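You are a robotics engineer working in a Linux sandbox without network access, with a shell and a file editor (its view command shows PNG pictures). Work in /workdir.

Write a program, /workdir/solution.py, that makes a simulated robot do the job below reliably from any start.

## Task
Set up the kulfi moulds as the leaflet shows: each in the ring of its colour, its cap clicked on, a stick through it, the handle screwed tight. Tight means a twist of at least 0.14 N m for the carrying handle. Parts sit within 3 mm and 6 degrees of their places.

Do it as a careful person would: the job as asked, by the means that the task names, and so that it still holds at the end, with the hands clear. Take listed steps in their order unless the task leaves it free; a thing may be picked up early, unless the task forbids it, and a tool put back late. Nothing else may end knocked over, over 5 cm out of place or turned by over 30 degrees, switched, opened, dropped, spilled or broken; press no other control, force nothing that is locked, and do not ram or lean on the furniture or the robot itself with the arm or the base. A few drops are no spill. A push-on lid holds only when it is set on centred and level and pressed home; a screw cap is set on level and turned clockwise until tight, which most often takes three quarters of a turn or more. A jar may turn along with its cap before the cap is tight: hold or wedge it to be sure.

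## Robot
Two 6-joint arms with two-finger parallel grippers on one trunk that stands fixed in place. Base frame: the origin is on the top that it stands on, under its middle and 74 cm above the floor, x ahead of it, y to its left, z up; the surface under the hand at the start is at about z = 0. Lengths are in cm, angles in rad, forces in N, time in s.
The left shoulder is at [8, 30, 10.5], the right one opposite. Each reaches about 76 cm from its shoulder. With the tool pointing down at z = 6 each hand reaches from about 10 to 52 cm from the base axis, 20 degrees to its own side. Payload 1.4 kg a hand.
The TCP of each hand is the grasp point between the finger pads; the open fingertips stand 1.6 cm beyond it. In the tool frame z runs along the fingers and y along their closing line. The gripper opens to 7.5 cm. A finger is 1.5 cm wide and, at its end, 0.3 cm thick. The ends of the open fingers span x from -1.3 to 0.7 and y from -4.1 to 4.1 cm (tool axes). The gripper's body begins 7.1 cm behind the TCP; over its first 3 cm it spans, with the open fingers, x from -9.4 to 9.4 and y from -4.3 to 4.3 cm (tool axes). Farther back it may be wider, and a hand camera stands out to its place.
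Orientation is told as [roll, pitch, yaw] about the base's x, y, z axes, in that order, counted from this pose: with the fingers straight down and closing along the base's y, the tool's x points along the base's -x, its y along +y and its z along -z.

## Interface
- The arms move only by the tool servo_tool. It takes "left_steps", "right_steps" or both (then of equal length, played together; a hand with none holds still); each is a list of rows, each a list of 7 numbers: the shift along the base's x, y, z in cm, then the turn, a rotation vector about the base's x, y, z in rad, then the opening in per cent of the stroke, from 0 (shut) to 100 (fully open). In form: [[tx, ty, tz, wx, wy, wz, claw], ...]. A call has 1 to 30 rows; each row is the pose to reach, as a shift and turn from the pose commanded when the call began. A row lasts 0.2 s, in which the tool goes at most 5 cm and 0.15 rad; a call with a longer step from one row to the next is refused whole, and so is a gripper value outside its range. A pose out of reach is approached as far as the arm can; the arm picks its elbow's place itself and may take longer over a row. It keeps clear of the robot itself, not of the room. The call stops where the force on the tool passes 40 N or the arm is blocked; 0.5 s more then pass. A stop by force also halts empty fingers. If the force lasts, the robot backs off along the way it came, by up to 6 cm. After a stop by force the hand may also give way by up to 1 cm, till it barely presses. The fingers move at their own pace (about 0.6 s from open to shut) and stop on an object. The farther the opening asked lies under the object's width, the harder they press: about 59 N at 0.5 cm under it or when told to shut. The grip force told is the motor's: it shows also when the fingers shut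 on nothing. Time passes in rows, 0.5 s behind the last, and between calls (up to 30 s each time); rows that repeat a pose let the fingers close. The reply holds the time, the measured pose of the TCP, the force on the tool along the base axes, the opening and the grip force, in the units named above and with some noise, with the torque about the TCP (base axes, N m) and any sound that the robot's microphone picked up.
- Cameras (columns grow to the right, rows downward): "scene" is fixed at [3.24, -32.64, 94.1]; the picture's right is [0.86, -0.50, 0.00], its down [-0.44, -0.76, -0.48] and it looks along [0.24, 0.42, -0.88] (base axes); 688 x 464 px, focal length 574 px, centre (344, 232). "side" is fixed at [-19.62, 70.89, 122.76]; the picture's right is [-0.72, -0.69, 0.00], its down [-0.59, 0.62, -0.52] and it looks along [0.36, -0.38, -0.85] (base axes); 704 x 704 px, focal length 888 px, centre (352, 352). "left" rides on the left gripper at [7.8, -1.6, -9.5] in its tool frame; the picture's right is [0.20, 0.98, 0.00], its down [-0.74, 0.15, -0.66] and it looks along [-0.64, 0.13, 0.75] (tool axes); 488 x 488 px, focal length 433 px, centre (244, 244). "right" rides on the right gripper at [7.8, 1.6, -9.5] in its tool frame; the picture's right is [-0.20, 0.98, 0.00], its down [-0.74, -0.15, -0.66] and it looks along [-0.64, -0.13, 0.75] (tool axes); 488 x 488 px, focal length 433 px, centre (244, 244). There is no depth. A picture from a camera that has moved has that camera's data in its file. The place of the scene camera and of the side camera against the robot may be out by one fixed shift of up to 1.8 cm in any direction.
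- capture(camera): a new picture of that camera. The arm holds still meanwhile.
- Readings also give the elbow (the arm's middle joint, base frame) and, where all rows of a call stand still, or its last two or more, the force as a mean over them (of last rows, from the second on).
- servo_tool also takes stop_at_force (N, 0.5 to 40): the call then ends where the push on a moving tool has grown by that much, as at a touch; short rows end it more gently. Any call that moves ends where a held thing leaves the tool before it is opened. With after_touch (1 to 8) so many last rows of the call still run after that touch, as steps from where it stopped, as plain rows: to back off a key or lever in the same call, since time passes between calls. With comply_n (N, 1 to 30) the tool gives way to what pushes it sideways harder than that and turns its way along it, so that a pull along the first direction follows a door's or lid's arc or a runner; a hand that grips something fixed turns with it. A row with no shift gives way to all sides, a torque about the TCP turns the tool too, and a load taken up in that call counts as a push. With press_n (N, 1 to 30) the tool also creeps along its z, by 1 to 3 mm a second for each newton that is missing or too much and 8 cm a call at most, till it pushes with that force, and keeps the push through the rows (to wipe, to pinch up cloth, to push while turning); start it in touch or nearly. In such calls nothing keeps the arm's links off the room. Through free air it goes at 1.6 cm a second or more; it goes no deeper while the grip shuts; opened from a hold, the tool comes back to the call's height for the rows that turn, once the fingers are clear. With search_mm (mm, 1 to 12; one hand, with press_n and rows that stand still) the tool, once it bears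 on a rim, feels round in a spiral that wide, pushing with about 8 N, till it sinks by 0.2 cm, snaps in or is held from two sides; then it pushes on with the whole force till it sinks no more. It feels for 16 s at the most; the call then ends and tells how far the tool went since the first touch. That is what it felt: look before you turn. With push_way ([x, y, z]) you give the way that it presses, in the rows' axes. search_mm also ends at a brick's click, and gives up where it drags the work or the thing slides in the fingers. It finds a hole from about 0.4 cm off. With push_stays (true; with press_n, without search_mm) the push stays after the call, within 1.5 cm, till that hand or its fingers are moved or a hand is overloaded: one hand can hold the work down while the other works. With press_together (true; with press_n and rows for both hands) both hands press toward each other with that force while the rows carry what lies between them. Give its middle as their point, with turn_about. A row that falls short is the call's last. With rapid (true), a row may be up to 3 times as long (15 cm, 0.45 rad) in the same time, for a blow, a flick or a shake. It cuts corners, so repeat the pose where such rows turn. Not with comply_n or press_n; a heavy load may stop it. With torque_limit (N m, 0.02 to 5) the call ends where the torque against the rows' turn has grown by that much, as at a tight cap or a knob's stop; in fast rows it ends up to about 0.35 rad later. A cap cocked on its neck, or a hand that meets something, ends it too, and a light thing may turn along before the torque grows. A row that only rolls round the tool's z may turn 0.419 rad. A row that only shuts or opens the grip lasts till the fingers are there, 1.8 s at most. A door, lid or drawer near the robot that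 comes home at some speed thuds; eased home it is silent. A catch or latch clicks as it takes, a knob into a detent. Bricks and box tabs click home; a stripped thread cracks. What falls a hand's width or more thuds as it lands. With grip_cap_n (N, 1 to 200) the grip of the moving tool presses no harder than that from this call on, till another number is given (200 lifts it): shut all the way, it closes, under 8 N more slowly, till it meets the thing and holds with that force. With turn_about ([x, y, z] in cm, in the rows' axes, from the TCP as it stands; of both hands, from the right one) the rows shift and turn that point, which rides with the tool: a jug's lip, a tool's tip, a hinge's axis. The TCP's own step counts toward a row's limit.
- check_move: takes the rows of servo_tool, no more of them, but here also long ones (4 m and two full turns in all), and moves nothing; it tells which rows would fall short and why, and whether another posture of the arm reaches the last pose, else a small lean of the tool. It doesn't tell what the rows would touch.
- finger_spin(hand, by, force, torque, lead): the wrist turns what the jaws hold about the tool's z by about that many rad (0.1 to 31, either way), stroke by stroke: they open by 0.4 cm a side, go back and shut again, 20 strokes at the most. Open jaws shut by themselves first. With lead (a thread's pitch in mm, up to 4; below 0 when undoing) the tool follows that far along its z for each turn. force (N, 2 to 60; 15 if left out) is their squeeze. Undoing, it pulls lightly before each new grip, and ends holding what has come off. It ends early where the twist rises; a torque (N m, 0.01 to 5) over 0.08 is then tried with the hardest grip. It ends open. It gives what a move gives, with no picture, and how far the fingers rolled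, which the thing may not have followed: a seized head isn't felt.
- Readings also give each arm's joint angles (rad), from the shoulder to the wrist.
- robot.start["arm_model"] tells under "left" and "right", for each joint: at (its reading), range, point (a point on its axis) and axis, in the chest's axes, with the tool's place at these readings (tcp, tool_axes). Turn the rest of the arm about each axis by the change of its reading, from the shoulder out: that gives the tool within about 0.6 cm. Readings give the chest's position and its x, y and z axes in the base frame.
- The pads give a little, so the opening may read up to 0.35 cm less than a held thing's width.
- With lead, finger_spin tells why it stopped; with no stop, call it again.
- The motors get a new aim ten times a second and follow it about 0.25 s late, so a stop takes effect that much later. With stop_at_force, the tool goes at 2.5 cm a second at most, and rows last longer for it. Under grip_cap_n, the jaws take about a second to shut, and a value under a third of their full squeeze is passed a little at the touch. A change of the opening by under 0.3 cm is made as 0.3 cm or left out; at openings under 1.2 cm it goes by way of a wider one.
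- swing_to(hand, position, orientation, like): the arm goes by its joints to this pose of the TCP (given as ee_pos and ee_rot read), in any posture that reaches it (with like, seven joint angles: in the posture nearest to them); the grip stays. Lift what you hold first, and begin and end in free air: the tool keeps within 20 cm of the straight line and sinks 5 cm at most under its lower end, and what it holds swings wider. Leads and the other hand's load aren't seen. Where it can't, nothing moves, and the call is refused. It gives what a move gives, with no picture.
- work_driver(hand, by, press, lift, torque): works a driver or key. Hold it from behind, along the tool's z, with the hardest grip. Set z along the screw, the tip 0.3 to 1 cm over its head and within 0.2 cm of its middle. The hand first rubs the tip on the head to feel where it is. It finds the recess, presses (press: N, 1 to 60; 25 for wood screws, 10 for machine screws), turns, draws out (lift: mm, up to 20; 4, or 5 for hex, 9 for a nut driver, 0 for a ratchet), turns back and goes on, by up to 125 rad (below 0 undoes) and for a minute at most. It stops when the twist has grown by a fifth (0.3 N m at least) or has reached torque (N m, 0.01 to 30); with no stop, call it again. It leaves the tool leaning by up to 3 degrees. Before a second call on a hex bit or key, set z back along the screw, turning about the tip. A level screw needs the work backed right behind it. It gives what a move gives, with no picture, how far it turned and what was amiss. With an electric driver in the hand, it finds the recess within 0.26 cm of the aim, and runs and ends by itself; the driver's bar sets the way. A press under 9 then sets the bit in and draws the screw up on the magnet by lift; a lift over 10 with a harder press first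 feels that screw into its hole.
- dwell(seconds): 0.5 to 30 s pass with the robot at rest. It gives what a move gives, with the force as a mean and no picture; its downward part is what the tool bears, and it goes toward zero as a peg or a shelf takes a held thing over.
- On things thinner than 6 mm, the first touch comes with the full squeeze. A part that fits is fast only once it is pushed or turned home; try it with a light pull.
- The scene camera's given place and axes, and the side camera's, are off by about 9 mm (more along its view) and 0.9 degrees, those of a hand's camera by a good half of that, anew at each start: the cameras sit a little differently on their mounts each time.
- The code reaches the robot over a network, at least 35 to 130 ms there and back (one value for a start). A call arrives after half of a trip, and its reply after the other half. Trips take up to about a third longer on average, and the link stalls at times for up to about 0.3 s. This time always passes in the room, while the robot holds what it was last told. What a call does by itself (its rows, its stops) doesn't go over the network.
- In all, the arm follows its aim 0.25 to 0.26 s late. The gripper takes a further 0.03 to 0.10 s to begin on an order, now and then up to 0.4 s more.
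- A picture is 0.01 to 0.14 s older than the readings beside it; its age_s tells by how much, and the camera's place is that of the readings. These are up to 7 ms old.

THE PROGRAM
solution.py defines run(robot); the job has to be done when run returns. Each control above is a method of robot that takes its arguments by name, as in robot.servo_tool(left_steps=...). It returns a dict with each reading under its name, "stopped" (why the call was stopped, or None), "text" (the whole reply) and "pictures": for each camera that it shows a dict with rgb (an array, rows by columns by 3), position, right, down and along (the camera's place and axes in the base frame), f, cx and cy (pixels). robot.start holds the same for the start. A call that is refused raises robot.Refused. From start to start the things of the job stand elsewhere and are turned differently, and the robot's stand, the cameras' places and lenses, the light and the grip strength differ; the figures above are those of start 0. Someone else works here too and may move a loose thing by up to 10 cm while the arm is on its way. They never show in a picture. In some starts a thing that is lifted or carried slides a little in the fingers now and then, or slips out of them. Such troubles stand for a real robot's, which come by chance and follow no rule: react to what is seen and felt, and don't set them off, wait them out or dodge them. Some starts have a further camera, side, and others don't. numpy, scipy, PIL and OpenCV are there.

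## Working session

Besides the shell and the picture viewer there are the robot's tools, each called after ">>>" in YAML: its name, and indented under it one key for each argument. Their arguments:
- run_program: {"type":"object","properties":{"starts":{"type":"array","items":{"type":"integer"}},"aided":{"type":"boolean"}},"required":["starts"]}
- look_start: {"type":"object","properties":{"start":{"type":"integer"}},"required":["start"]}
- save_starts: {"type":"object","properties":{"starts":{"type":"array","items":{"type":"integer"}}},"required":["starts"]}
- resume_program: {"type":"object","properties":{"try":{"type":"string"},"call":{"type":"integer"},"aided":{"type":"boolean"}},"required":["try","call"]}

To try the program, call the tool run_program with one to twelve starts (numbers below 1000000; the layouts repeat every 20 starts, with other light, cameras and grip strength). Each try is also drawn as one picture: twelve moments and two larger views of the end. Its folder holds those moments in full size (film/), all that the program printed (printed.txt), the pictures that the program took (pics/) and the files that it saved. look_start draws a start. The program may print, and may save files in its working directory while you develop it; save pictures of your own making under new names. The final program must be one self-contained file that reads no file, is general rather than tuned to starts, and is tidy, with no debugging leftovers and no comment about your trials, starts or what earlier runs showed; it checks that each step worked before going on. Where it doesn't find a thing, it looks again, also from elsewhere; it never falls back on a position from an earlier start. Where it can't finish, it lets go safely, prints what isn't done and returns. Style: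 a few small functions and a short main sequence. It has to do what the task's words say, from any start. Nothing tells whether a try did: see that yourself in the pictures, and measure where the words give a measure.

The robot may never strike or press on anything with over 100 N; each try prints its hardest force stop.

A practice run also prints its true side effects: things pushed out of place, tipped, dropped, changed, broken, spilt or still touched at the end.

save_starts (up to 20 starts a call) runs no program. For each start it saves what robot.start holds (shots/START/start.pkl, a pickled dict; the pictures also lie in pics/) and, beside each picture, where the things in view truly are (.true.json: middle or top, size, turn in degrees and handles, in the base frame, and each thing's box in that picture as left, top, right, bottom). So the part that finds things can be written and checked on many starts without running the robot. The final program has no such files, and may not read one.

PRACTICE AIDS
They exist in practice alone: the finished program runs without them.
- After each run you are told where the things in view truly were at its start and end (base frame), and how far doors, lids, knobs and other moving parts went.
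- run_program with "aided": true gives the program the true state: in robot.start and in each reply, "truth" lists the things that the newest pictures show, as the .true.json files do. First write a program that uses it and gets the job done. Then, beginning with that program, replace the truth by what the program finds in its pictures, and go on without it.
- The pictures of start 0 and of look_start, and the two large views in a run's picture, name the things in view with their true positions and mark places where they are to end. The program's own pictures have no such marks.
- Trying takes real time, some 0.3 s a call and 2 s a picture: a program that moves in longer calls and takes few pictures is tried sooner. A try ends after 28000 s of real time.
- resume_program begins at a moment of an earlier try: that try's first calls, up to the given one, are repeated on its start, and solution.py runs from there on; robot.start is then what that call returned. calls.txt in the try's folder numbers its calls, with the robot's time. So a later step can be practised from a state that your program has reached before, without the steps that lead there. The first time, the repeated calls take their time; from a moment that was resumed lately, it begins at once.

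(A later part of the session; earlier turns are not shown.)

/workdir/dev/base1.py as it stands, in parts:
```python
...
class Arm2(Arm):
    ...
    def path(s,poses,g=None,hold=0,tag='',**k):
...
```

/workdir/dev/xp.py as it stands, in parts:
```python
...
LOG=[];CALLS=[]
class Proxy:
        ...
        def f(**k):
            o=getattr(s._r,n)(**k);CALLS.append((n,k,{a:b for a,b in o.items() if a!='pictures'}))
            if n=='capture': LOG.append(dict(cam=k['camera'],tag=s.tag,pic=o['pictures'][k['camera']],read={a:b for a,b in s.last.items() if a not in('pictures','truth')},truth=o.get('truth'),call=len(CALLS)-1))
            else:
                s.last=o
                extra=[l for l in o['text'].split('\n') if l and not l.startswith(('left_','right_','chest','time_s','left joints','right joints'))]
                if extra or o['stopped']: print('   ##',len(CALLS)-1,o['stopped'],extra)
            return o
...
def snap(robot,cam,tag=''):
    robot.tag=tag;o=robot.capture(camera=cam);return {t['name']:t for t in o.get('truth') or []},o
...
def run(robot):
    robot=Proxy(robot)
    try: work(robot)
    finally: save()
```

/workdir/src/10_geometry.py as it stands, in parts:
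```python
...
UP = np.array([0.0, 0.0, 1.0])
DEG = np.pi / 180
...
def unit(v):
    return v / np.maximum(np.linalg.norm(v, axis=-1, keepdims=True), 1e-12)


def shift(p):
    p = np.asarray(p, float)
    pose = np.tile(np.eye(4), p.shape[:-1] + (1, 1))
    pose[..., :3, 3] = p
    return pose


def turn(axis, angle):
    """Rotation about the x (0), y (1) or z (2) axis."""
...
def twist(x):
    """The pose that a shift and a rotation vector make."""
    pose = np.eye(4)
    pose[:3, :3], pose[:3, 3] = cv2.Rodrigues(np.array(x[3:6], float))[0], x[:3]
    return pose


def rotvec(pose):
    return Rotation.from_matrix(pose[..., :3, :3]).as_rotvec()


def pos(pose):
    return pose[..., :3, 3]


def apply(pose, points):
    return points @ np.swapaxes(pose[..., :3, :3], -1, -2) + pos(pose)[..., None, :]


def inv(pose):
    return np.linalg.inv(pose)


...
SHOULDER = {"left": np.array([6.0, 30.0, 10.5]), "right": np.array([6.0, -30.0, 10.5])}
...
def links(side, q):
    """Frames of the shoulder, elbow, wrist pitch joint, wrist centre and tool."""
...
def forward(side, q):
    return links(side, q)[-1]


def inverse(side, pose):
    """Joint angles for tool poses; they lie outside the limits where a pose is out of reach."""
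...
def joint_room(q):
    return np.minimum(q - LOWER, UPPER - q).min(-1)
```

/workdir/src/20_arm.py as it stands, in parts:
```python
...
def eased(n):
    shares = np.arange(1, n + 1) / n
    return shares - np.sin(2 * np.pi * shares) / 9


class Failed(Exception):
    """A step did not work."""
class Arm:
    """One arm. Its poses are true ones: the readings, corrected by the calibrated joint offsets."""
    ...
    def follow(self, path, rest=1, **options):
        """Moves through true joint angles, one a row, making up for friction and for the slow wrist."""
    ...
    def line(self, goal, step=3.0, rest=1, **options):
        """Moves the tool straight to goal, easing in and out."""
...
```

View /workdir/v/m.png

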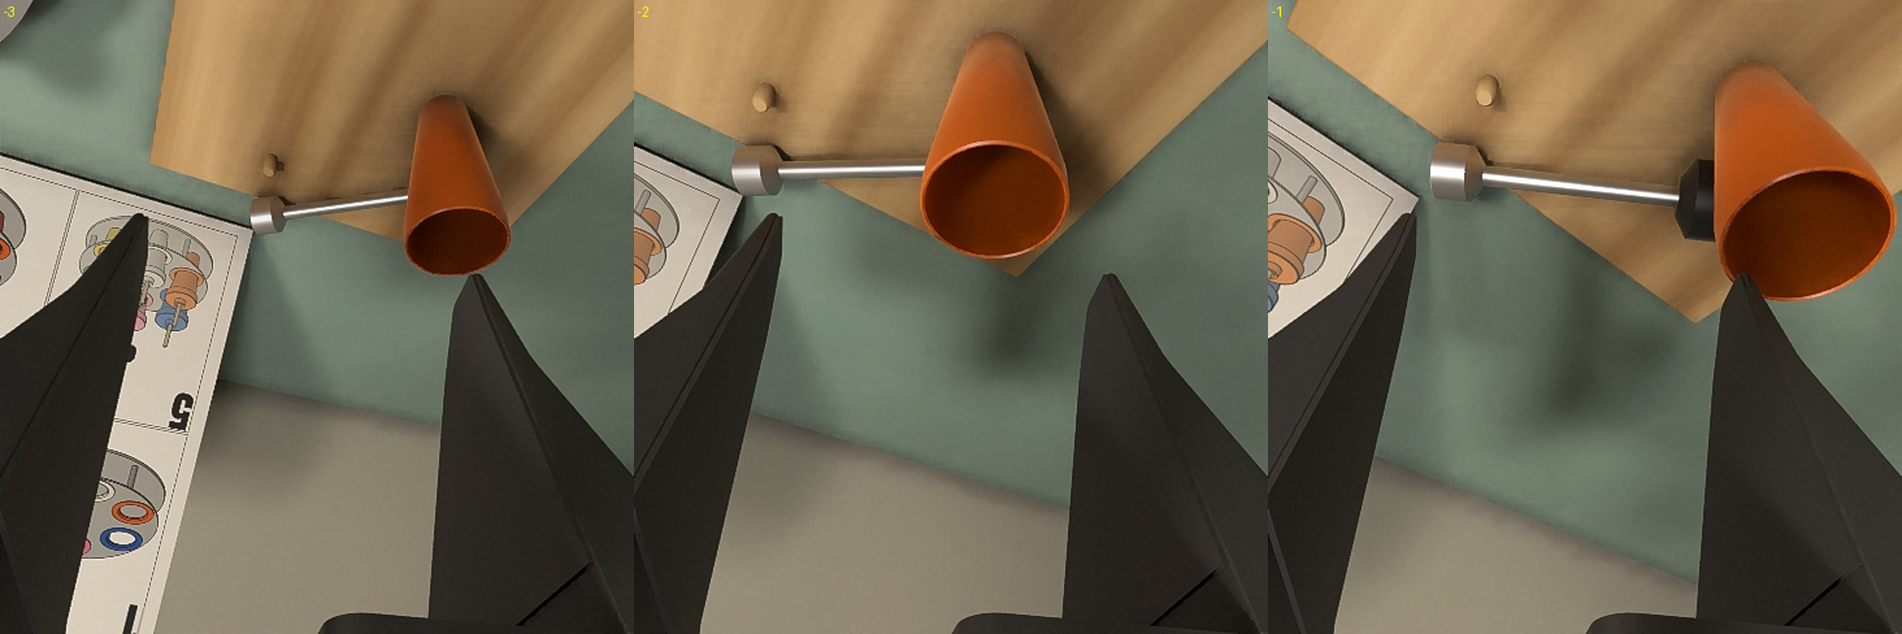

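```bash
cd /workdir; cat > src/30_room.py <<'E'


# ---------------------------------------------------------------- keeping clear

# Balls (x, y, z, radius) that cover the robot. A finger's y counts outward from its pad.
FINGER_BALLS = np.array([
    [0.35, 0.15, 1.3, 0.35], [-0.5, 0.15, 1.45, 0.4], [0.2, 0.3, 0.1, 0.45], [-1.2, 0.3, 0.3, 0.5],
    [0.1, 0.45, -1.4, 0.6], [-2.3, 0.45, -1.2, 0.6], [-0.2, 1.0, -3.1, 1.0], [-1.9, 1.0, -3.1, 1.0], [-3.5, 1.0, -3.3, 1.0],
    [-0.8, 2.0, -5.7, 1.8], [-3.3, 2.0, -5.7, 1.8], [-5.8, 2.0, -6.2, 1.7], [-8.2, 2.0, -6.4, 1.6]])
BODY_BALLS = np.array([
    [-1.3, 2.3, -8.6, 2.2], [-1.3, -2.3, -8.6, 2.2], [-7.5, 2.3, -8.6, 2.2], [-7.5, -2.3, -8.6, 2.2],
    [-4.4, 0, -11, 3.3], [-4.4, 0, -15.5, 3.3], [1.5, 0.8, -11.8, 1.3], [4.5, 1.2, -11, 1.4], [7.8, 1.6, -9.8, 2.3]])
LINK_BALLS = [(0, np.array([[0, 0, 0, 5.0], [0, 0, 7, 4.0], [0, 0, 14, 4.0], [0, 0, 20, 4.5]])),
              (1, np.array([[0, 0, 0, 5.5], [6, 0, 5, 4.5], [12, 0, 6, 3.5], [18, 0, 6, 3.5]])),
              (2, np.array([[0, 0, 0, 4.5]])),
              (3, np.array([[0, 0, 3, 3.5], [0, 0, 6.5, 3.3]]))]
NO_BALLS = np.zeros((0, 4))


def carried(pose, balls):
    points = apply(pose, balls[:, :3])
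    return np.concatenate([points, np.broadcast_to(balls[:, 3:], points.shape[:-1] + (1,))], -1).astype(np.float32)


def hand_balls(side, opening):
    finger = FINGER_BALLS + [0, opening / 2, 0, 0]
    return np.vstack([finger, finger * [1, -1, 1, 1], BODY_BALLS * [1, -1 if side == "left" else 1, 1, 1]])


def link_balls(frames):
    return np.concatenate([carried(frames[i], balls) for i, balls in LINK_BALLS], -2)


def posts_of(balls):
    """Upright cylinders (x, y, radius, bottom, top) round balls."""
    x, y, z, r = balls.T
    return np.c_[x, y, r, z - r, z + r]


def gap_to_posts(balls, posts):
    posts = np.asarray(posts, np.float32).reshape(-1, 5)
    gap = np.full(balls.shape[:-1], 99, np.float32)
    x, y, z, r = np.ascontiguousarray(np.moveaxis(balls, -1, 0))
    for px, py, radius, bottom, top in posts:
        side, over = np.hypot(x - px, y - py) - radius, np.maximum(z - top, bottom - z)
        gap = np.minimum(gap, np.where((side > 0) & (over > 0), np.hypot(side, over), np.maximum(side, over)))
    return gap - r


class Room:
    """What one arm has to keep clear of: upright cylinders, a floor height, the leaflet, the robot itself."""

    FIXED = [(0, 0, 6.5, 0, 14), (-5, 0, 6, 8, 30), (-12, 0, 8, 25, 80), (6, 30, 5.5, 0, 12), (6, -30, 5.5, 0, 12)]

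    def __init__(self, arm, other, posts, leaflet, floor=0.0):
        frames = links(other.side, other.q)
        robot = np.vstack([link_balls(frames), carried(frames[-1], hand_balls(other.side, other.opening)[[1, 9, 12, 14, 22, 25, 30, 31, 34]])])
        self.side, self.leaflet, self.floor = arm.side, leaflet, floor
        self.posts = np.vstack([np.reshape(posts, (-1, 5)), posts_of(robot + [0, 0, 0, 1.5])])

    def gap(self, q, opening, load=NO_BALLS):
        """The least distance between anything and the arm at joint angles q, with its load (balls in the tool frame)."""
        frames = links(self.side, q)
        hand, arm = carried(frames[-1], np.vstack([hand_balls(self.side, opening), load])), link_balls(frames)
        balls = np.concatenate([hand, arm[..., 1:, :]], -2)
        gap = np.minimum(gap_to_posts(balls, self.posts), self.leaflet.gap(balls)).min(-1)
        lowest = (hand[..., 2] - hand[..., 3]).min(-1) - self.floor
        apart = np.linalg.norm(hand[..., None, :3] - arm[..., None, :7, :3], axis=-1) - hand[..., None, 3] - arm[..., None, :7, 3]
        return np.minimum.reduce([gap, lowest, apart.min((-1, -2)) - 1, gap_to_posts(hand, self.FIXED).min(-1)])


class Leaflet:
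    """A board that leans back from its bottom edge."""

    LEAN = 28 * DEG

    def __init__(self, x, y=0.0, yaw=0.0, half_width=200.0):
        self.frame, self.half_width = inv(shift([x, y, 0]) @ turn(2, yaw)).astype(np.float32), half_width

    def gap(self, balls):
        x, y, z = np.moveaxis(apply(self.frame, balls[..., :3]), -1, 0)
        return np.maximum(z * np.sin(self.LEAN) - x * np.cos(self.LEAN), abs(y) - self.half_width) - balls[..., 3]


def joint_line(side, a, b, pace=1.0):
    """Joint angles from a to b, one a row."""
    poses = forward(side, a + np.outer(np.linspace(0, 1, 9), b - a))
    rows = np.maximum(np.linalg.norm(np.diff(pos(poses), axis=0), axis=1) / 2.9, np.linalg.norm(rotvec(poses[1:] @ inv(poses[:-1])), axis=1) / 0.085)
    return a + np.outer(eased(int(max(rows.sum(), abs(b - a).max() / 0.12) / pace) + 1), b - a)


def route(room, start, goal, opening, load, stops, margin=2.5):
    """The shortest clear way through joint space: straight, or by one or two of the stops."""
    def length(a, b):
        return np.linalg.norm((a - b) * [1.6, 1.2, 1.2, 1, 0.8, 0.7], axis=-1)

    ends = np.array([start, goal])
    end_gaps, end_places = room.gap(ends, opening, load), pos(forward(room.side, ends))

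    def clear(a, b):
        q = a[..., None, :] + np.linspace(0, 1, 22)[1:-1, None] * (b - a)[..., None, :]
        away = np.linalg.norm(pos(forward(room.side, q))[..., None, :] - end_places, axis=-1)
        return (room.gap(q, opening, load) > np.minimum(margin, (0.8 * end_gaps - 0.1 + 0.2 * away).min(-1))).all(-1)

    if clear(start, goal):
        return [goal]
    raised = [inverse(room.side, shift([*(back * unit(SHOULDER[room.side] - pos(end))[:2]), up]) @ end @ turn(1, -tilt * DEG))
              for end in forward(room.side, ends) for up in (3, 7, 12, 17) for tilt in (-20, 0, 15, 30) for back in (0, 6)]
    stops = np.vstack([raised, stops[np.argsort(length(stops, start) + length(stops, goal))[:70]]])
    stops = stops[joint_room(stops) > 0.04]
    stops = stops[room.gap(stops, opening, load) > margin * 0.6]
    first, last = stops[clear(start, stops)], stops[clear(stops, goal)]
    total = length(start, first)[:, None] + length(first[:, None], last) + length(last, goal) + 0.3 * (first[:, None] != last).any(-1)
    i, j = np.unravel_index(np.argsort(total, axis=None)[:160], total.shape)
    for a, b in zip(np.array_split(first[i], 8), np.array_split(last[j], 8)):
        for k in np.flatnonzero(clear(a, b)):
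            return [a[k], goal] if (a[k] == b[k]).all() else [a[k], b[k], goal]
    raise Failed("no clear way for the arm")
E
cat > src/40_vision.py <<'E'


# ---------------------------------------------------------------- pictures

def camera_pose(picture):
    pose = shift(picture["position"])
    pose[:3, :3] = Rotation.from_matrix(np.array([picture["right"], picture["down"], picture["along"]]).T).as_matrix()
    return pose


def sample(image, uv):
    """The image at pixel places; 0 outside it."""
    flat = uv.reshape(-1, 2).astype(np.float32)
    rows = np.pad(flat, ((0, -len(flat) % 256 + 256 * (len(flat) == 0)), (0, 0))).reshape(-1, 256, 2)
    values = cv2.remap(image, rows, None, cv2.INTER_LINEAR).reshape((-1,) + image.shape[2:])
    return values[:len(flat)].reshape(uv.shape[:-1] + image.shape[2:])
E
cat > dev/cover.py <<'E'
import sys;sys.path.insert(0,'dev')
exec(open('src/10_geometry.py').read()+open('src/20_arm.py').read()+open('src/30_room.py').read()+open('src/40_vision.py').read())
import pickle,time
np.set_printoptions(precision=3,suppress=True,linewidth=160)
M={'left':[],'right':[]}
for s in range(20):
    if s==10: continue
    class Rb: start=pickle.load(open(f'shots/{s}/start.pkl','rb'))
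    for side in M:
        A=Arm(Rb,side);m=inv(A.pose)@camera_pose(Rb.start['pictures'][side]);M[side].append(np.r_[pos(m),rotvec(m)])
for side in M: print(np.mean(M[side],0),np.std(M[side],0))
L,R=Arm(Rb,'left'),Arm(Rb,'right')
room=Room(L,R,[],Leaflet(38),15)
rng=np.random.default_rng(0);q=rng.uniform([-1.6,-1,.6,-.3,-1.3,-1.95],[1.4,1.2,2.6,1.48,1.3,1.95],(20000,6))
t=time.time();g=room.gap(q,7.5);print(time.time()-t,(g>4).mean());q=q[g>4]
C=forward('left',q)@twist(np.mean(M['left'],0))
X=np.stack(np.meshgrid(np.arange(8,54,3.),np.arange(-10,68,3.),[2.]),-1).reshape(-1,3)
c=apply(inv(C),X);u=244+433*c[...,:2]/np.maximum(c[...,2:],1);d=np.linalg.norm(c,axis=-1)
free=(u>25).all(-1)&(u[...,0]<463)&((u[...,1]<185)|((u[...,0]>125)&(u[...,0]<335)&(u[...,1]<440)))
el=(pos(C)[:,None,2]-2)/d
Q=free*np.clip((el-.45)/.3,0,1)*np.clip((70-d)/25,0,1)
need=np.full(len(X),2.)
for k in range(10):
    i=np.minimum(Q,need).sum(1).argmax();need=np.maximum(need-Q[i],0);print(q[i],pos(C[i]).round(),C[i][:3,2].round(2),Q[i].mean().round(2),(need>1.3).mean().round(2),need.mean().round(2))
E
python3 dev/cover.py
```

```text
[ 7.784 -1.638 -9.445 -0.6   -0.488  1.304] [0.074 0.074 0.016 0.001 0.001 0.001]
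[ 7.8    1.606 -9.445 -0.515 -0.633  1.69 ] [0.059 0.047 0.02  0.001 0.001 0.001]
0.5678093433380127 0.4076
[ 0.969 -0.766  1.989  1.283 -0.468 -1.668] [24. 32. 38.] [ 0.05  0.46 -0.89] 0.28 0.73 1.72
[ 0.969 -0.766  1.989  1.283 -0.468 -1.668] [24. 32. 38.] [ 0.05  0.46 -0.89] 0.28 0.7 1.45
[-0.629 -0.544  1.773  1.368 -0.518 -1.557] [ 9. 10. 41.] [ 0.43 -0.08 -0.9 ] 0.27 0.43 1.18
[-0.629 -0.544  1.773  1.368 -0.518 -1.557] [ 9. 10. 41.] [ 0.43 -0.08 -0.9 ] 0.27 0.39 0.91
[ 0.453 -0.849  2.371  0.761 -1.009 -1.911] [22. 24. 38.] [ 0.55 -0.11 -0.83] 0.21 0.3 0.75
[-0.48  -0.405  2.11   0.932  1.116  1.803] [27. 32. 38.] [ 0.56  0.15 -0.82] 0.19 0.25 0.62
[-0.406  0.074  1.283  1.24  -0.532 -1.78 ] [32.  4. 43.] [ 0.3   0.02 -0.95] 0.21 0.21 0.53
[-0.077 -0.182  1.834  0.92   0.876  1.875] [32. 41. 39.] [ 0.49  0.12 -0.86] 0.16 0.2 0.46
[ 0.003 -0.561  1.999  1.37  -0.667 -1.769] [23. 16. 38.] [ 0.07  0.01 -1.  ] 0.23 0.15 0.41
[ 0.003 -0.561  1.999  1.37  -0.667 -1.769] [23. 16. 38.] [ 0.07  0.01 -1.  ] 0.23 0.15 0.36
```

```bash
cd /workdir; cat > dev/e8.py <<'E'
def travel(A,B,q,room,stops):
    a=A.q;path=[]
    for b in route(room,A.q,q,A.opening,NO_BALLS,stops): path.append(joint_line(A.side,a,b));a=b
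    A.follow(np.vstack(path),rest=1)
def work(robot):
    arms=[Arm(robot,'left'),Arm(robot,'right')]
    tr={t['name']:t for t in robot.start['truth']};s=np.array(tr['kulfi stand']['centre'])
    mounts=[inv(A.pose)@camera_pose(robot.start['pictures'][A.side]) for A in arms]
    for A in arms: A.line(shift([-2,0,11])@A.pose@turn(1,-25*DEG),2.5)
    rng=np.random.default_rng(0);Q0=rng.uniform([-1.6,-1,.6,-.3,-1.3,-1.9],[1.6,1.2,2.6,1.45,1.3,1.9],(12000,6))
    park=lambda A:np.array([1.3*np.sign(SHOULDER[A.side][1]),-.6,1.5,1.1,0,0])
    X=np.stack(np.meshgrid(np.arange(5,54,3.),np.arange(s[1]-42,s[1]+49,3.),[2.]),-1).reshape(-1,3)
    ring=s*[1,1,0]+5*UP+pos(turn(2,np.arange(6)*60*DEG)@shift([8,0,0]))
    for A,B in(arms,arms[::-1]):
        room=Room(A,B,[],Leaflet(38),15);travel(A,B,park(A),room,Q0[:500])
    snap(robot,'scene');
    if 'side' in robot.start['pictures']: snap(robot,'side')
    def quality(C,X):
        c=apply(inv(C),X);u=244+433*c[...,:2]/np.maximum(c[...,2:],1);d=np.linalg.norm(c,axis=-1)
        free=(u>25).all(-1)&(u[...,0]<463)&((u[...,1]<185)|((u[...,0]>140)&(u[...,0]<340)&(u[...,1]<440)))
        return free*np.clip(((pos(C)[:,None,2]-2)/d-.4)/.35,0,1)*np.clip((72-d)/27,0,1)
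    need=np.full(len(X),2.)
    for k,(A,B) in enumerate((arms,arms[::-1])):
        room=Room(A,B,[],Leaflet(38),15);q=Q0[room.gap(Q0,7.5)>4.5];C=forward(A.side,q)@mounts[k]
        Q=quality(C,X)*(abs(X[:,1]-SHOULDER[A.side][1])<42);S=quality(C,ring).mean(1);picks=[];fresh=np.ones(len(q))
        for n in range(6):
            far=np.min([np.linalg.norm((q-q[i])*[1,1,1,1.5,1.5,1],axis=1) for i in picks]+[np.full(len(q),2.5)],0)
            i=(S**1.5*far).argmax();picks.append(i);need=np.maximum(need-.7*Q[i],0)
        for n in range(8):
            for i in picks: fresh*=np.minimum(np.linalg.norm(pos(C)-pos(C[i]),axis=1)/12,1)
            gain=(np.minimum(Q,need)*(1+need)).sum(1)*fresh;i=gain.argmax();fresh[:]=1
            if gain[i]<25: break
            picks.append(i);need=np.maximum(need-Q[i],0)
        while picks:
            i=min(picks,key=lambda i:abs(q[i]-A.q).sum());picks.remove(i)
            travel(A,B,q[i],room,q);snap(robot,A.side,'stand' if S[i]>.5 else 'survey')
        travel(A,B,park(A),room,q)
    snap(robot,'scene');print(len(LOG),(need>1.3).mean().round(2))
E
cat src/10_geometry.py src/20_arm.py src/30_room.py src/40_vision.py dev/xp.py dev/e8.py > solution.py
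cat > dev/fake.py <<'E'
# kinematic stand-in for the robot: follows rows exactly, returns the start's pictures
import pickle,json,numpy as np,copy
from scipy.spatial.transform import Rotation as Rot
class Fake:
    class Refused(Exception): pass
    def __init__(s,n):
        s.start=pickle.load(open(f'/workdir/shots/{n}/start.pkl','rb'));s.o=dict(s.start);s.t=0;s.rows=0
        T={}
        for c in('scene','side','left','right'):
            j=json.load(open(f'/workdir/shots/{n}/pics/000_{c}.true.json'));j=j if isinstance(j,list) else j.get('things',j.get('truth'))
            for t in j: T[t['name']+str(t['centre'])]=t
        s.start['truth']=list(T.values())
    def servo_tool(s,**k):
        for side in('left','right'):
            r=k.get(side+'_steps')
            if r:
                r=np.array(r);assert len(r)<=30;d=np.diff(np.vstack([np.zeros(7),r]),axis=0);assert np.linalg.norm(d[:,:3],axis=1).max()<=5
                W=Rot.from_rotvec(np.vstack([np.zeros(3),r[:,3:6]]));assert (W[1:]*W[:-1].inv()).magnitude().max()<=.15
                s.o[side+'_ee_pos']=np.array(s.o[side+'_ee_pos'])+r[-1,:3];s.o[side+'_ee_rot']=(W[-1]*Rot.from_euler('xyz',s.o[side+'_ee_rot'])).as_euler('xyz');s.t+=.55+.2*len(r)
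        s.o.update(stopped=None,text='',time_s=s.t);return dict(s.o)
    def capture(s,camera): return {'pictures':{camera:s.start['pictures'][camera]}}
E
cd /tmp; python3 - <<'E'
import sys,time;sys.path[:0]=['/workdir','/workdir/dev']
import solution as S,fake
for n in(0,1,7):
    r=fake.Fake(n);t=time.time();S.LOG.clear();S.run(r);print(r.t,time.time()-t,[l['tag'][:2] for l in S.LOG])
E
```

```text
27 0.2
118.95000000000002 1.263960599899292 ['', '', 'su', 'su', 'st', 'st', 'su', 'su', 'st', 'st', 'su', 'su', 'su', 'su', 'su', 'su', 'st', 'su', 'st', 'st', 'su', 'st', 'st', 'su', 'st', 'su', '']Traceback (most recent call last):
  File "<stdin>", line 4, in <module>
  File "/workdir/solution.py", line 401, in run
    try: work(robot)
         ~~~~^^^^^^^
  File "/workdir/solution.py", line 411, in work
    for A in arms: A.line(shift([-2,0,11])@A.pose@turn(1,-25*DEG),2.5)
                   ~~~~~~^^^^^^^^^^^^^^^^^^^^^^^^^^^^^^^^^^^^^^^^^^^^^
  File "/workdir/solution.py", line 209, in line
    raise Failed("a straight move leaves the arm's reach")
solution.Failed: a straight move leaves the arm's reach
```

```bash
cd /workdir; python3 - <<'E'
import pickle
for s in range(20):
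    if s==10: continue
    o=pickle.load(open(f'shots/{s}/start.pkl','rb'));print(s,o['left_ee_pos'],o['left_ee_rot'],o['right_ee_pos'],o['right_ee_rot'])
E
```

```text
0 [39.78, 29.44, 11.47] [-0.011, 0.01, 0.003] [39.83, -29.52, 12.24] [0.012, 0.019, 0.007]
1 [39.79, 29.51, 10.46] [-0.012, 0.01, 0.007] [15.81, -53.92, 12.35] [0.002, 0.012, -0.012]
2 [39.72, 29.44, 11.07] [-0.011, 0.014, 0.002] [39.85, -29.48, 12.2] [0.012, 0.017, -0.005]
3 [39.76, 29.45, 11.43] [-0.013, 0.01, 0.005] [39.8, -29.53, 12.2] [0.01, 0.021, 0.003]
4 [39.72, 29.48, 11.52] [-0.012, 0.012, 0.007] [39.81, -29.51, 12.22] [0.011, 0.02, -0.007]
5 [39.76, 29.44, 11.44] [-0.013, 0.012, 0.003] [39.76, -29.5, 12.2] [0.01, 0.023, -0.007]
6 [39.68, 29.43, 11.42] [-0.01, 0.014, 0.004] [39.78, -29.45, 12.18] [0.012, 0.021, -0.003]
7 [39.82, 29.43, 11.37] [-0.012, 0.01, 0.004] [39.77, -29.56, 12.17] [0.009, 0.023, -0.005]
8 [39.74, 29.41, 11.57] [-0.014, 0.01, 0.005] [39.71, -29.53, 12.28] [0.007, 0.021, -0.003]
9 [39.78, 29.47, 11.47] [-0.01, 0.011, 0.004] [39.79, -29.49, 12.2] [0.012, 0.021, -0.005]
11 [39.73, 29.42, 11.47] [-0.012, 0.012, 0.005] [39.78, -29.47, 12.17] [0.009, 0.021, -0.004]
12 [39.73, 29.41, 11.62] [-0.014, 0.01, 0.005] [39.77, -29.42, 12.36] [0.012, 0.017, -0.007]
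13 [39.76, 29.4, 11.58] [-0.01, 0.012, 0.005] [39.72, -29.44, 12.23] [0.012, 0.023, -0.003]
14 [39.73, 29.39, 11.46] [-0.01, 0.014, 0.005] [39.82, -29.42, 12.21] [0.012, 0.019, -0.005]
15 [39.71, 29.44, 11.01] [-0.012, 0.012, 0.003] [39.86, -29.48, 12.15] [0.01, 0.019, -0.003]
16 [39.82, 29.56, 12.91] [-0.009, 0.012, 0.003] [39.73, -29.36, 12.27] [0.013, 0.014, -0.003]
17 [39.75, 29.39, 11.75] [-0.012, 0.012, 0.004] [39.79, -29.46, 12.4] [0.01, 0.016, -0.003]
18 [39.77, 29.46, 10.52] [-0.012, 0.014, 0.005] [39.77, -29.52, 12.74] [0.01, 0.005, -0.005]
19 [39.71, 29.45, 11.45] [-0.009, 0.012, 0.005] [39.78, -29.47, 12.2] [0.01, 0.019, -0.007]
```

```bash
cd /workdir; python3 - <<'E'
s=open('dev/e8.py').read()
s=s.replace("for A in arms: A.line(shift([-2,0,11])@A.pose@turn(1,-25*DEG),2.5)","for A in arms:\n        f=shift(pos(A.pose))@turn(2,A.q[0]);A.line(f@shift([-1,0,11])@turn(1,-27*DEG)@inv(f)@A.pose,2.5)")
open('dev/e8.py','w').write(s)
E
cat src/10_geometry.py src/20_arm.py src/30_room.py src/40_vision.py dev/xp.py dev/e8.py > solution.py
cd /tmp; python3 - <<'E'
import sys,time;sys.path[:0]=['/workdir','/workdir/dev']
import solution as S,fake
for n in range(20):
    if n==10: continue
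    r=fake.Fake(n);t=time.time();S.LOG.clear();S.run(r);print(n,round(r.t),round(time.time()-t,1),''.join(l['tag'][1:2] for l in S.LOG))
E
```

```text
27 0.2
0 119 1.3 uuttuuttuuuuuututtuttutu
27 0.22
1 128 1.0 tttuuututuututuututuuuuu
26 0.29
2 113 1.1 uutttuutuuutttutttutttu
26 0.19
3 111 1.0 uututtttuuuututttuutttu
26 0.24
4 116 1.1 uuutuutuuuttutuuuuttttt
26 0.29
5 114 1.0 uutttuutuuutttutuuttttu
26 0.29
6 116 1.1 uutttuutuuutttuututttut
26 0.21
7 115 1.0 ututuuuutttuuutttuutttu
26 0.2
8 122 1.3 uuttuuttuuuuuuuuttttttu
26 0.2
9 113 1.1 uuttuuuuutuuuuuuttttttu
26 0.2
11 113 1.2 uuttuuuuutuuuuuuttttttu
26 0.23
12 120 1.2 uuuuttuttuuutttttuutttu
26 0.21
13 121 1.2 uuttuuuutuuuuuuuttttttu
25 0.29
14 113 1.1 uutttutuuutttuututtttu
26 0.19
15 111 1.2 uututtttuuuututttuutttu
27 0.24
16 124 1.1 uututtutuuuttutuututttut
25 0.25
17 108 1.2 uttuututtuuututtttuttt
26 0.22
18 109 1.2 uuuuuuutuuuuuuuuttttttu
25 0.24
19 118 1.2 uutttuuuuuttuuttttttuu
```

>>> run_program:
  starts: [0,1,3,5,7,9,12,14]
  aided: true

```text
start 0: the program ran to its end; ended at 122 s after 60 calls; force stops 0; side effects: none; picture: runs/014_start0/film.png
truly, at the start (base frame, cm): kulfi stand middle [33.0, 21.0, 3.3], turned -90.0 degrees; yellow kulfi mould middle [29.4, 38.2, 5.3], turned -112.0 degrees; bamboo stick middle [40.7, 1.5, 7.7], turned 90.0 degrees; green kulfi mould middle [13.4, 55.9, 1.7], turned -94.0 degrees; bamboo stick middle [40.7, -3.5, 7.7], turned 90.0 degrees; pink kulfi mould middle [42.9, 55.9, 5.3], turned -45.0 degrees; bamboo stick middle [40.7, -8.5, 7.7], turned 90.0 degrees; blue kulfi mould middle [21.4, 40.7, 5.3], turned 90.0 degrees; bamboo stick middle [44.7, 1.5, 7.7], turned 90.0 degrees; orange kulfi mould middle [37.6, 48.6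, 5.3], turned 76.0 degrees; bamboo stick middle [44.7, -3.5, 7.7], turned 90.0 degrees; white kulfi mould middle [21.0, 47.2, 5.3], turned -135.0 degrees; bamboo stick middle [44.7, -8.5, 7.7], turned 90.0 degrees; yellow mould cap middle [7.6, -13.7, 1.0], turned 6.0 degrees; green mould cap middle [47.5, -15.4, 1.4], turned -58.0 degrees; pink mould cap middle [21.7, -3.5, 1.9], turned 90.0 degrees
truly, at the end (base frame, cm): kulfi stand middle [33.0, 21.0, 3.3], turned -90.0 degrees; yellow kulfi mould middle [29.4, 38.2, 5.3], turned -112.0 degrees; bamboo stick middle [40.7, 1.5, 7.7], turned 90.0 degrees; green kulfi mould middle [13.4, 55.9, 1.7], turned -94.0 degrees; bamboo stick middle [40.7, -3.5, 7.7], turned 90.0 degrees; pink kulfi mould middle [42.9, 55.9, 5.3], turned -45.0 degrees; bamboo stick middle [40.7, -8.5, 7.7], turned 90.0 degrees; blue kulfi mould middle [21.4, 40.7, 5.3], turned 90.0 degrees; bamboo stick middle [44.7, 1.5, 7.7], turned 90.0 degrees; orange kulfi mould middle [37.6, 48.6, 5.3], turned 76.0 degrees; bamboo stick middle [44.7, -3.5, 7.7], turned 90.0 degrees; white kulfi mould middle [21.0, 47.2, 5.3], turned -135.0 degrees; bamboo stick middle [44.7, -8.5, 7.7], turned 90.0 degrees; yellow mould cap middle [7.6, -13.7, 1.0], turned 6.0 degrees; green mould cap middle [47.5, -15.4, 1.4], turned -58.0 degrees; pink mould cap middle [21.7, -3.5, 1.9], turned 90.0 degrees
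27 0.2

start 1: the program ran to its end; ended at 131 s after 61 calls; force stops 0; side effects: none; picture: runs/014_start1/film.png
truly, at the start (base frame, cm): kulfi stand middle [33.0, -18.9, 3.3], turned -92.0 degrees; yellow kulfi mould middle [35.3, 8.8, 5.3], turned 147.0 degrees; bamboo stick middle [40.7, -38.5, 7.7], turned 90.0 degrees; green kulfi mould middle [18.6, 15.9, 5.3], turned 114.0 degrees; bamboo stick middle [40.7, -43.5, 7.7], turned 90.0 degrees; pink kulfi mould middle [39.0, 20.8, 1.7], turned 171.0 degrees; bamboo stick middle [40.7, -48.5, 7.7], turned 90.0 degrees; blue kulfi mould middle [13.1, 2.0, 1.7], turned -93.0 degrees; bamboo stick middle [44.7, -38.5, 7.7], turned 90.0 degrees; orange kulfi mould middle [41.0, -1.2, 5.3], turned 11.0 degrees; bamboo stick middle [44.7, -43.5, 7.7], turned 90.0 degrees; white kulfi mould middle [26.6, 7.3, 5.3], turned 180.0 degrees; bamboo stick middle [44.7, -48.5, 7.7], turned 90.0 degrees; yellow mould cap middle [19.5, -43.4, 1.9], turned -170.0 degrees; green mould cap middle [40.4, -55.5, 1.6], turned -134.0 degrees; pink mould cap middle [3.5, -46.0, 1.0], turned -136.0 degrees
truly, at the end (base frame, cm): kulfi stand middle [33.0, -18.9, 3.3], turned -92.0 degrees; yellow kulfi mould middle [35.3, 8.8, 5.3], turned 147.0 degrees; bamboo stick middle [40.7, -38.5, 7.7], turned 90.0 degrees; green kulfi mould middle [18.6, 15.9, 5.3], turned 114.0 degrees; bamboo stick middle [40.7, -43.5, 7.7], turned 90.0 degrees; pink kulfi mould middle [39.0, 20.8, 1.7], turned 171.0 degrees; bamboo stick middle [40.7, -48.5, 7.7], turned 90.0 degrees; blue kulfi mould middle [13.1, 2.0, 1.7], turned -93.0 degrees; bamboo stick middle [44.7, -38.5, 7.7], turned 90.0 degrees; orange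 kulfi mould middle [41.0, -1.2, 5.3], turned 11.0 degrees; bamboo stick middle [44.7, -43.5, 7.7], turned 90.0 degrees; white kulfi mould middle [26.6, 7.3, 5.3], turned 180.0 degrees; bamboo stick middle [44.7, -48.5, 7.7], turned 90.0 degrees; yellow mould cap middle [19.5, -43.4, 1.9], turned -170.0 degrees; green mould cap middle [40.4, -55.5, 1.6], turned -134.0 degrees; pink mould cap middle [3.5, -46.0, 1.0], turned -136.0 degrees
27 0.22

start 3: the program ran to its end; ended at 119 s after 59 calls; force stops 0; side effects: none; picture: runs/014_start3/film.png
truly, at the start (base frame, cm): kulfi stand middle [28.0, 16.0, 3.3], turned -90.0 degrees; yellow kulfi mould middle [39.6, 37.0, 5.3], turned 13.0 degrees; bamboo stick middle [35.5, -4.0, 7.7], turned 86.0 degrees; green kulfi mould middle [20.8, 57.6, 1.8], turned 8.0 degrees; bamboo stick middle [35.1, -9.0, 7.7], turned 86.0 degrees; pink kulfi mould middle [21.8, 32.0, 5.3], turned -168.0 degrees; bamboo stick middle [34.8, -14.0, 7.7], turned 86.0 degrees; blue kulfi mould middle [19.3, 39.4, 5.3], turned 37.0 degrees; bamboo stick middle [39.5, -4.3, 7.7], turned 86.0 degrees; orange kulfi mould middle [35.5, 51.3, 5.3], turned 16.0 degrees; bamboo stick middle [39.1, -9.3, 7.7], turned 86.0 degrees; white kulfi mould middle [12.8, 49.7, 5.3], turned -5.0 degrees; bamboo stick middle [38.8, -14.3, 7.7], turned 86.0 degrees; yellow mould cap middle [13.4, -19.1, 1.6], turned 14.0 degrees; green mould cap middle [27.4, -18.2, 1.9], turned 15.0 degrees; pink mould cap middle [18.1, -8.2, 1.9], turned 90.0 degrees
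truly, at the end (base frame, cm): kulfi stand middle [28.0, 16.0, 3.3], turned -90.0 degrees; yellow kulfi mould middle [39.6, 37.0, 5.3], turned 13.0 degrees; bamboo stick middle [35.5, -4.0, 7.7], turned 86.0 degrees; green kulfi mould middle [20.8, 57.6, 1.8], turned 8.0 degrees; bamboo stick middle [35.1, -9.0, 7.7], turned 86.0 degrees; pink kulfi mould middle [21.8, 32.0, 5.3], turned -168.0 degrees; bamboo stick middle [34.8, -14.0, 7.7], turned 86.0 degrees; blue kulfi mould middle [19.3, 39.4, 5.3], turned 37.0 degrees; bamboo stick middle [39.5, -4.3, 7.7], turned 86.0 degrees; orange kulfi mould middle [35.5, 51.3, 5.3], turned 16.0 degrees; bamboo stick middle [39.1, -9.3, 7.7], turned 86.0 degrees; white kulfi mould middle [12.8, 49.7, 5.3], turned -5.0 degrees; bamboo stick middle [38.8, -14.3, 7.7], turned 86.0 degrees; yellow mould cap middle [13.4, -19.1, 1.6], turned 14.0 degrees; green mould cap middle [27.4, -18.2, 1.9], turned 15.0 degrees; pink mould cap middle [18.1, -8.2, 1.9], turned 90.0 degrees
26 0.19

start 5: the program ran to its end; ended at 118 s after 58 calls; force stops 0; side effects: none; picture: runs/014_start5/film.png
truly, at the start (base frame, cm): kulfi stand middle [33.0, 11.0, 3.3], turned -90.0 degrees; yellow kulfi mould middle [28.1, 34.0, 5.3], turned -108.0 degrees; bamboo stick middle [40.7, -8.5, 7.7], turned 90.0 degrees; green kulfi mould middle [23.3, 48.2, 4.4], turned 111.0 degrees; bamboo stick middle [40.7, -13.5, 7.7], turned 90.0 degrees; pink kulfi mould middle [36.4, 33.1, 5.3], turned -108.0 degrees; bamboo stick middle [40.7, -18.5, 7.7], turned 90.0 degrees; blue kulfi mould middle [17.1, 23.2, 4.4], turned -12.0 degrees; bamboo stick middle [44.7, -8.5, 7.7], turned 90.0 degrees; orange kulfi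 mould middle [51.1, 37.3, 1.7], turned -99.0 degrees; bamboo stick middle [44.7, -13.5, 7.7], turned 90.0 degrees; white kulfi mould middle [33.0, 50.9, 1.7], turned 0.0 degrees; bamboo stick middle [44.7, -18.5, 7.7], turned 90.0 degrees; yellow mould cap middle [23.1, -13.3, 1.9], turned 0.0 degrees; green mould cap middle [31.4, -24.9, 1.8], turned -14.0 degrees; pink mould cap middle [11.2, -14.0, 1.0], turned 10.0 degrees
truly, at the end (base frame, cm): kulfi stand middle [33.0, 11.0, 3.3], turned -90.0 degrees; yellow kulfi mould middle [28.1, 34.0, 5.3], turned -108.0 degrees; bamboo stick middle [40.7, -8.5, 7.7], turned 90.0 degrees; green kulfi mould middle [23.3, 48.2, 4.4], turned 111.0 degrees; bamboo stick middle [40.7, -13.5, 7.7], turned 90.0 degrees; pink kulfi mould middle [36.4, 33.1, 5.3], turned -108.0 degrees; bamboo stick middle [40.7, -18.5, 7.7], turned 90.0 degrees; blue kulfi mould middle [17.1, 23.2, 4.4], turned -12.0 degrees; bamboo stick middle [44.7, -8.5, 7.7], turned 90.0 degrees; orange kulfi mould middle [51.1, 37.3, 1.7], turned -99.0 degrees; bamboo stick middle [44.7, -13.5, 7.7], turned 90.0 degrees; white kulfi mould middle [33.0, 50.9, 1.7], turned 0.0 degrees; bamboo stick middle [44.7, -18.5, 7.7], turned 90.0 degrees; yellow mould cap middle [23.1, -13.3, 1.9], turned 0.0 degrees; green mould cap middle [31.4, -24.9, 1.8], turned -14.0 degrees; pink mould cap middle [11.2, -14.0, 1.0], turned 10.0 degrees
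26 0.29

start 7: the program ran to its end; ended at 122 s after 58 calls; force stops 0; side effects: none; picture: runs/014_start7/film.png
truly, at the start (base frame, cm): kulfi stand middle [30.3, 15.7, 3.3], turned 8.0 degrees; yellow kulfi mould middle [15.9, 33.7, 5.3], turned -98.0 degrees; bamboo stick middle [35.7, -3.5, 7.7], turned 90.0 degrees; green kulfi mould middle [15.2, 56.8, 1.8], turned 15.0 degrees; bamboo stick middle [35.7, -8.5, 7.7], turned 90.0 degrees; pink kulfi mould middle [22.5, 35.3, 5.3], turned -63.0 degrees; bamboo stick middle [35.7, -13.5, 7.7], turned 90.0 degrees; blue kulfi mould middle [43.3, 44.2, 4.4], turned 137.0 degrees; bamboo stick middle [39.7, -3.5, 7.7], turned 90.0 degrees; orange kulfi mould middle [37.4, 55.8, 1.7], turned -171.0 degrees; bamboo stick middle [39.7, -8.5, 7.7], turned 90.0 degrees; white kulfi mould middle [23.7, 49.7, 5.3], turned -73.0 degrees; bamboo stick middle [39.7, -13.5, 7.7], turned 90.0 degrees; yellow mould cap middle [13.7, -19.1, 1.6], turned 165.0 degrees; green mould cap middle [26.8, -20.0, 1.7], turned -72.0 degrees; pink mould cap middle [11.1, -7.9, 1.5], turned 84.0 degrees
truly, at the end (base frame, cm): kulfi stand middle [30.3, 15.7, 3.3], turned 8.0 degrees; yellow kulfi mould middle [15.9, 33.7, 5.3], turned -98.0 degrees; bamboo stick middle [35.7, -3.5, 7.7], turned 90.0 degrees; green kulfi mould middle [15.2, 56.8, 1.8], turned 15.0 degrees; bamboo stick middle [35.7, -8.5, 7.7], turned 90.0 degrees; pink kulfi mould middle [22.5, 35.3, 5.3], turned -63.0 degrees; bamboo stick middle [35.7, -13.5, 7.7], turned 90.0 degrees; blue kulfi mould middle [43.3, 44.2, 4.4], turned 137.0 degrees; bamboo stick middle [39.7, -3.5, 7.7], turned 90.0 degrees; orange kulfi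 mould middle [37.4, 55.8, 1.7], turned -171.0 degrees; bamboo stick middle [39.7, -8.5, 7.7], turned 90.0 degrees; white kulfi mould middle [23.7, 49.7, 5.3], turned -73.0 degrees; bamboo stick middle [39.7, -13.5, 7.7], turned 90.0 degrees; yellow mould cap middle [13.7, -19.1, 1.6], turned 165.0 degrees; green mould cap middle [26.8, -20.0, 1.7], turned -72.0 degrees; pink mould cap middle [11.1, -7.9, 1.5], turned 84.0 degrees
26 0.21

start 9: the program ran to its end; ended at 118 s after 58 calls; force stops 0; side effects: none; picture: runs/014_start9/film.png
truly, at the start (base frame, cm): kulfi stand middle [28.0, 21.0, 3.3], turned -90.0 degrees; yellow kulfi mould middle [23.9, 32.4, 4.8], turned -4.0 degrees; bamboo stick middle [34.9, 1.1, 7.7], turned 93.0 degrees; green kulfi mould middle [12.8, 51.0, 5.3], turned -35.0 degrees; bamboo stick middle [35.1, -3.9, 7.7], turned 93.0 degrees; pink kulfi mould middle [34.0, 34.8, 5.3], turned 87.0 degrees; bamboo stick middle [35.3, -8.9, 7.7], turned 93.0 degrees; blue kulfi mould middle [22.7, 41.2, 5.3], turned 40.0 degrees; bamboo stick middle [38.9, 1.3, 7.7], turned 93.0 degrees; orange kulfi mould middle [31.5, 45.5, 5.3], turned 91.0 degrees; bamboo stick middle [39.1, -3.7, 7.7], turned 93.0 degrees; white kulfi mould middle [21.3, 54.7, 5.3], turned 177.0 degrees; bamboo stick middle [39.3, -8.7, 7.7], turned 93.0 degrees; yellow mould cap middle [13.1, -12.7, 1.9], turned 105.0 degrees; green mould cap middle [26.2, -14.8, 1.9], turned -176.0 degrees; pink mould cap middle [10.1, -4.6, 1.4], turned 18.0 degrees
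truly, at the end (base frame, cm): kulfi stand middle [28.0, 21.0, 3.3], turned -90.0 degrees; yellow kulfi mould middle [23.9, 32.4, 4.8], turned -4.0 degrees; bamboo stick middle [34.9, 1.1, 7.7], turned 93.0 degrees; green kulfi mould middle [12.8, 51.0, 5.3], turned -35.0 degrees; bamboo stick middle [35.1, -3.9, 7.7], turned 93.0 degrees; pink kulfi mould middle [34.0, 34.8, 5.3], turned 87.0 degrees; blue kulfi mould middle [22.7, 41.2, 5.3], turned 40.0 degrees; bamboo stick middle [38.9, 1.3, 7.7], turned 93.0 degrees; orange kulfi mould middle [31.5, 45.5, 5.3], turned 91.0 degrees; bamboo stick middle [39.1, -3.7, 7.7], turned 93.0 degrees; white kulfi mould middle [21.3, 54.7, 5.3], turned 177.0 degrees; bamboo stick middle [39.3, -8.7, 7.7], turned 93.0 degrees; yellow mould cap middle [13.1, -12.7, 1.9], turned 105.0 degrees; green mould cap middle [26.2, -14.8, 1.9], turned -176.0 degrees; pink mould cap middle [10.1, -4.6, 1.4], turned 18.0 degrees; blue mould cap middle [28.4, -1.0, 1.9], turned -165.0 degrees
26 0.2

start 12: the program ran to its end; ended at 123 s after 60 calls; force stops 0; side effects: none; picture: runs/014_start12/film.png
truly, at the start (base frame, cm): kulfi stand middle [31.3, 15.3, 3.3], turned 90.0 degrees; yellow kulfi mould middle [16.6, 28.5, 4.4], turned 105.0 degrees; bamboo stick middle [40.7, -5.5, 7.7], turned 88.0 degrees; green kulfi mould middle [25.8, 48.9, 5.3], turned -114.0 degrees; bamboo stick middle [40.5, -10.5, 7.7], turned 88.0 degrees; pink kulfi mould middle [44.1, 49.1, 5.3], turned 56.0 degrees; bamboo stick middle [40.3, -15.5, 7.7], turned 88.0 degrees; blue kulfi mould middle [23.6, 31.9, 5.3], turned 111.0 degrees; bamboo stick middle [44.7, -5.7, 7.7], turned 88.0 degrees; orange kulfi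 mould middle [34.1, 41.7, 5.3], turned 70.0 degrees; bamboo stick middle [44.5, -10.7, 7.7], turned 88.0 degrees; white kulfi mould middle [27.5, 40.7, 5.3], turned 77.0 degrees; bamboo stick middle [44.3, -15.7, 7.7], turned 88.0 degrees; yellow mould cap middle [22.8, -20.4, 1.9], turned 161.0 degrees; green mould cap middle [37.6, -20.5, 1.9], turned -30.0 degrees; pink mould cap middle [10.1, -14.2, 1.0], turned 94.0 degrees
truly, at the end (base frame, cm): kulfi stand middle [31.3, 15.3, 3.3], turned 90.0 degrees; yellow kulfi mould middle [16.6, 28.5, 4.4], turned 105.0 degrees; bamboo stick middle [40.7, -5.5, 7.7], turned 88.0 degrees; green kulfi mould middle [25.8, 48.9, 5.3], turned -114.0 degrees; bamboo stick middle [40.5, -10.5, 7.7], turned 88.0 degrees; pink kulfi mould middle [44.1, 49.1, 5.3], turned 56.0 degrees; bamboo stick middle [40.3, -15.5, 7.7], turned 88.0 degrees; blue kulfi mould middle [23.6, 31.9, 5.3], turned 111.0 degrees; bamboo stick middle [44.7, -5.7, 7.7], turned 88.0 degrees; orange kulfi mould middle [34.1, 41.7, 5.3], turned 70.0 degrees; bamboo stick middle [44.5, -10.7, 7.7], turned 88.0 degrees; white kulfi mould middle [27.5, 40.7, 5.3], turned 77.0 degrees; bamboo stick middle [44.3, -15.7, 7.7], turned 88.0 degrees; yellow mould cap middle [22.8, -20.4, 1.9], turned 161.0 degrees; green mould cap middle [37.6, -20.5, 1.9], turned -30.0 degrees; pink mould cap middle [10.1, -14.2, 1.0], turned 94.0 degrees
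26 0.23

start 14: the program ran to its end; ended at 122 s after 56 calls; force stops 0; side effects: none; picture: runs/014_start14/film.png
truly, at the start (base frame, cm): kulfi stand middle [33.0, 11.0, 3.3], turned -90.0 degrees; yellow kulfi mould middle [18.9, 19.3, 1.7], turned -177.0 degrees; bamboo stick middle [40.7, -8.5, 7.7], turned 90.0 degrees; green kulfi mould middle [19.7, 41.9, 5.3], turned 95.0 degrees; bamboo stick middle [40.7, -13.5, 7.7], turned 90.0 degrees; pink kulfi mould middle [52.1, 37.5, 1.8], turned 98.0 degrees; bamboo stick middle [40.7, -18.5, 7.7], turned 90.0 degrees; blue kulfi mould middle [36.8, 35.8, 5.3], turned -93.0 degrees; bamboo stick middle [44.7, -8.5, 7.7], turned 90.0 degrees; orange kulfi mould middle [40.2, 43.1, 5.3], turned 128.0 degrees; bamboo stick middle [44.7, -13.5, 7.7], turned 90.0 degrees; white kulfi mould middle [31.4, 49.2, 4.4], turned -30.0 degrees; bamboo stick middle [44.7, -18.5, 7.7], turned 90.0 degrees; yellow mould cap middle [12.4, -6.3, 1.0], turned 93.0 degrees; green mould cap middle [33.7, -24.0, 1.9], turned 80.0 degrees; pink mould cap middle [11.7, -15.8, 1.0], turned 18.0 degrees
truly, at the end (base frame, cm): kulfi stand middle [33.0, 11.0, 3.3], turned -90.0 degrees; yellow kulfi mould middle [18.9, 19.3, 1.7], turned -177.0 degrees; bamboo stick middle [40.7, -8.5, 7.7], turned 90.0 degrees; green kulfi mould middle [19.7, 41.9, 5.3], turned 95.0 degrees; bamboo stick middle [40.7, -13.5, 7.7], turned 90.0 degrees; pink kulfi mould middle [52.1, 37.5, 1.8], turned 98.0 degrees; bamboo stick middle [40.7, -18.5, 7.7], turned 90.0 degrees; blue kulfi mould middle [36.8, 35.8, 5.3], turned -93.0 degrees; bamboo stick middle [44.7, -8.5, 7.7], turned 90.0 degrees; orange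 kulfi mould middle [40.2, 43.1, 5.3], turned 128.0 degrees; bamboo stick middle [44.7, -13.5, 7.7], turned 90.0 degrees; white kulfi mould middle [31.4, 49.2, 4.4], turned -30.0 degrees; bamboo stick middle [44.7, -18.5, 7.7], turned 90.0 degrees; yellow mould cap middle [12.4, -6.3, 1.0], turned 93.0 degrees; green mould cap middle [33.7, -24.0, 1.9], turned 80.0 degrees; pink mould cap middle [11.7, -15.8, 1.0], turned 18.0 degrees
25 0.29
```

```bash
cd /workdir; ls runs | tail -9; du -sh runs; df -h . | tail -1
```

```text
013_start0
014_start0
014_start1
014_start12
014_start14
014_start3
014_start5
014_start7
014_start9
545M	runs
/dev/vda        252G  2.1G   80G   3% /
```

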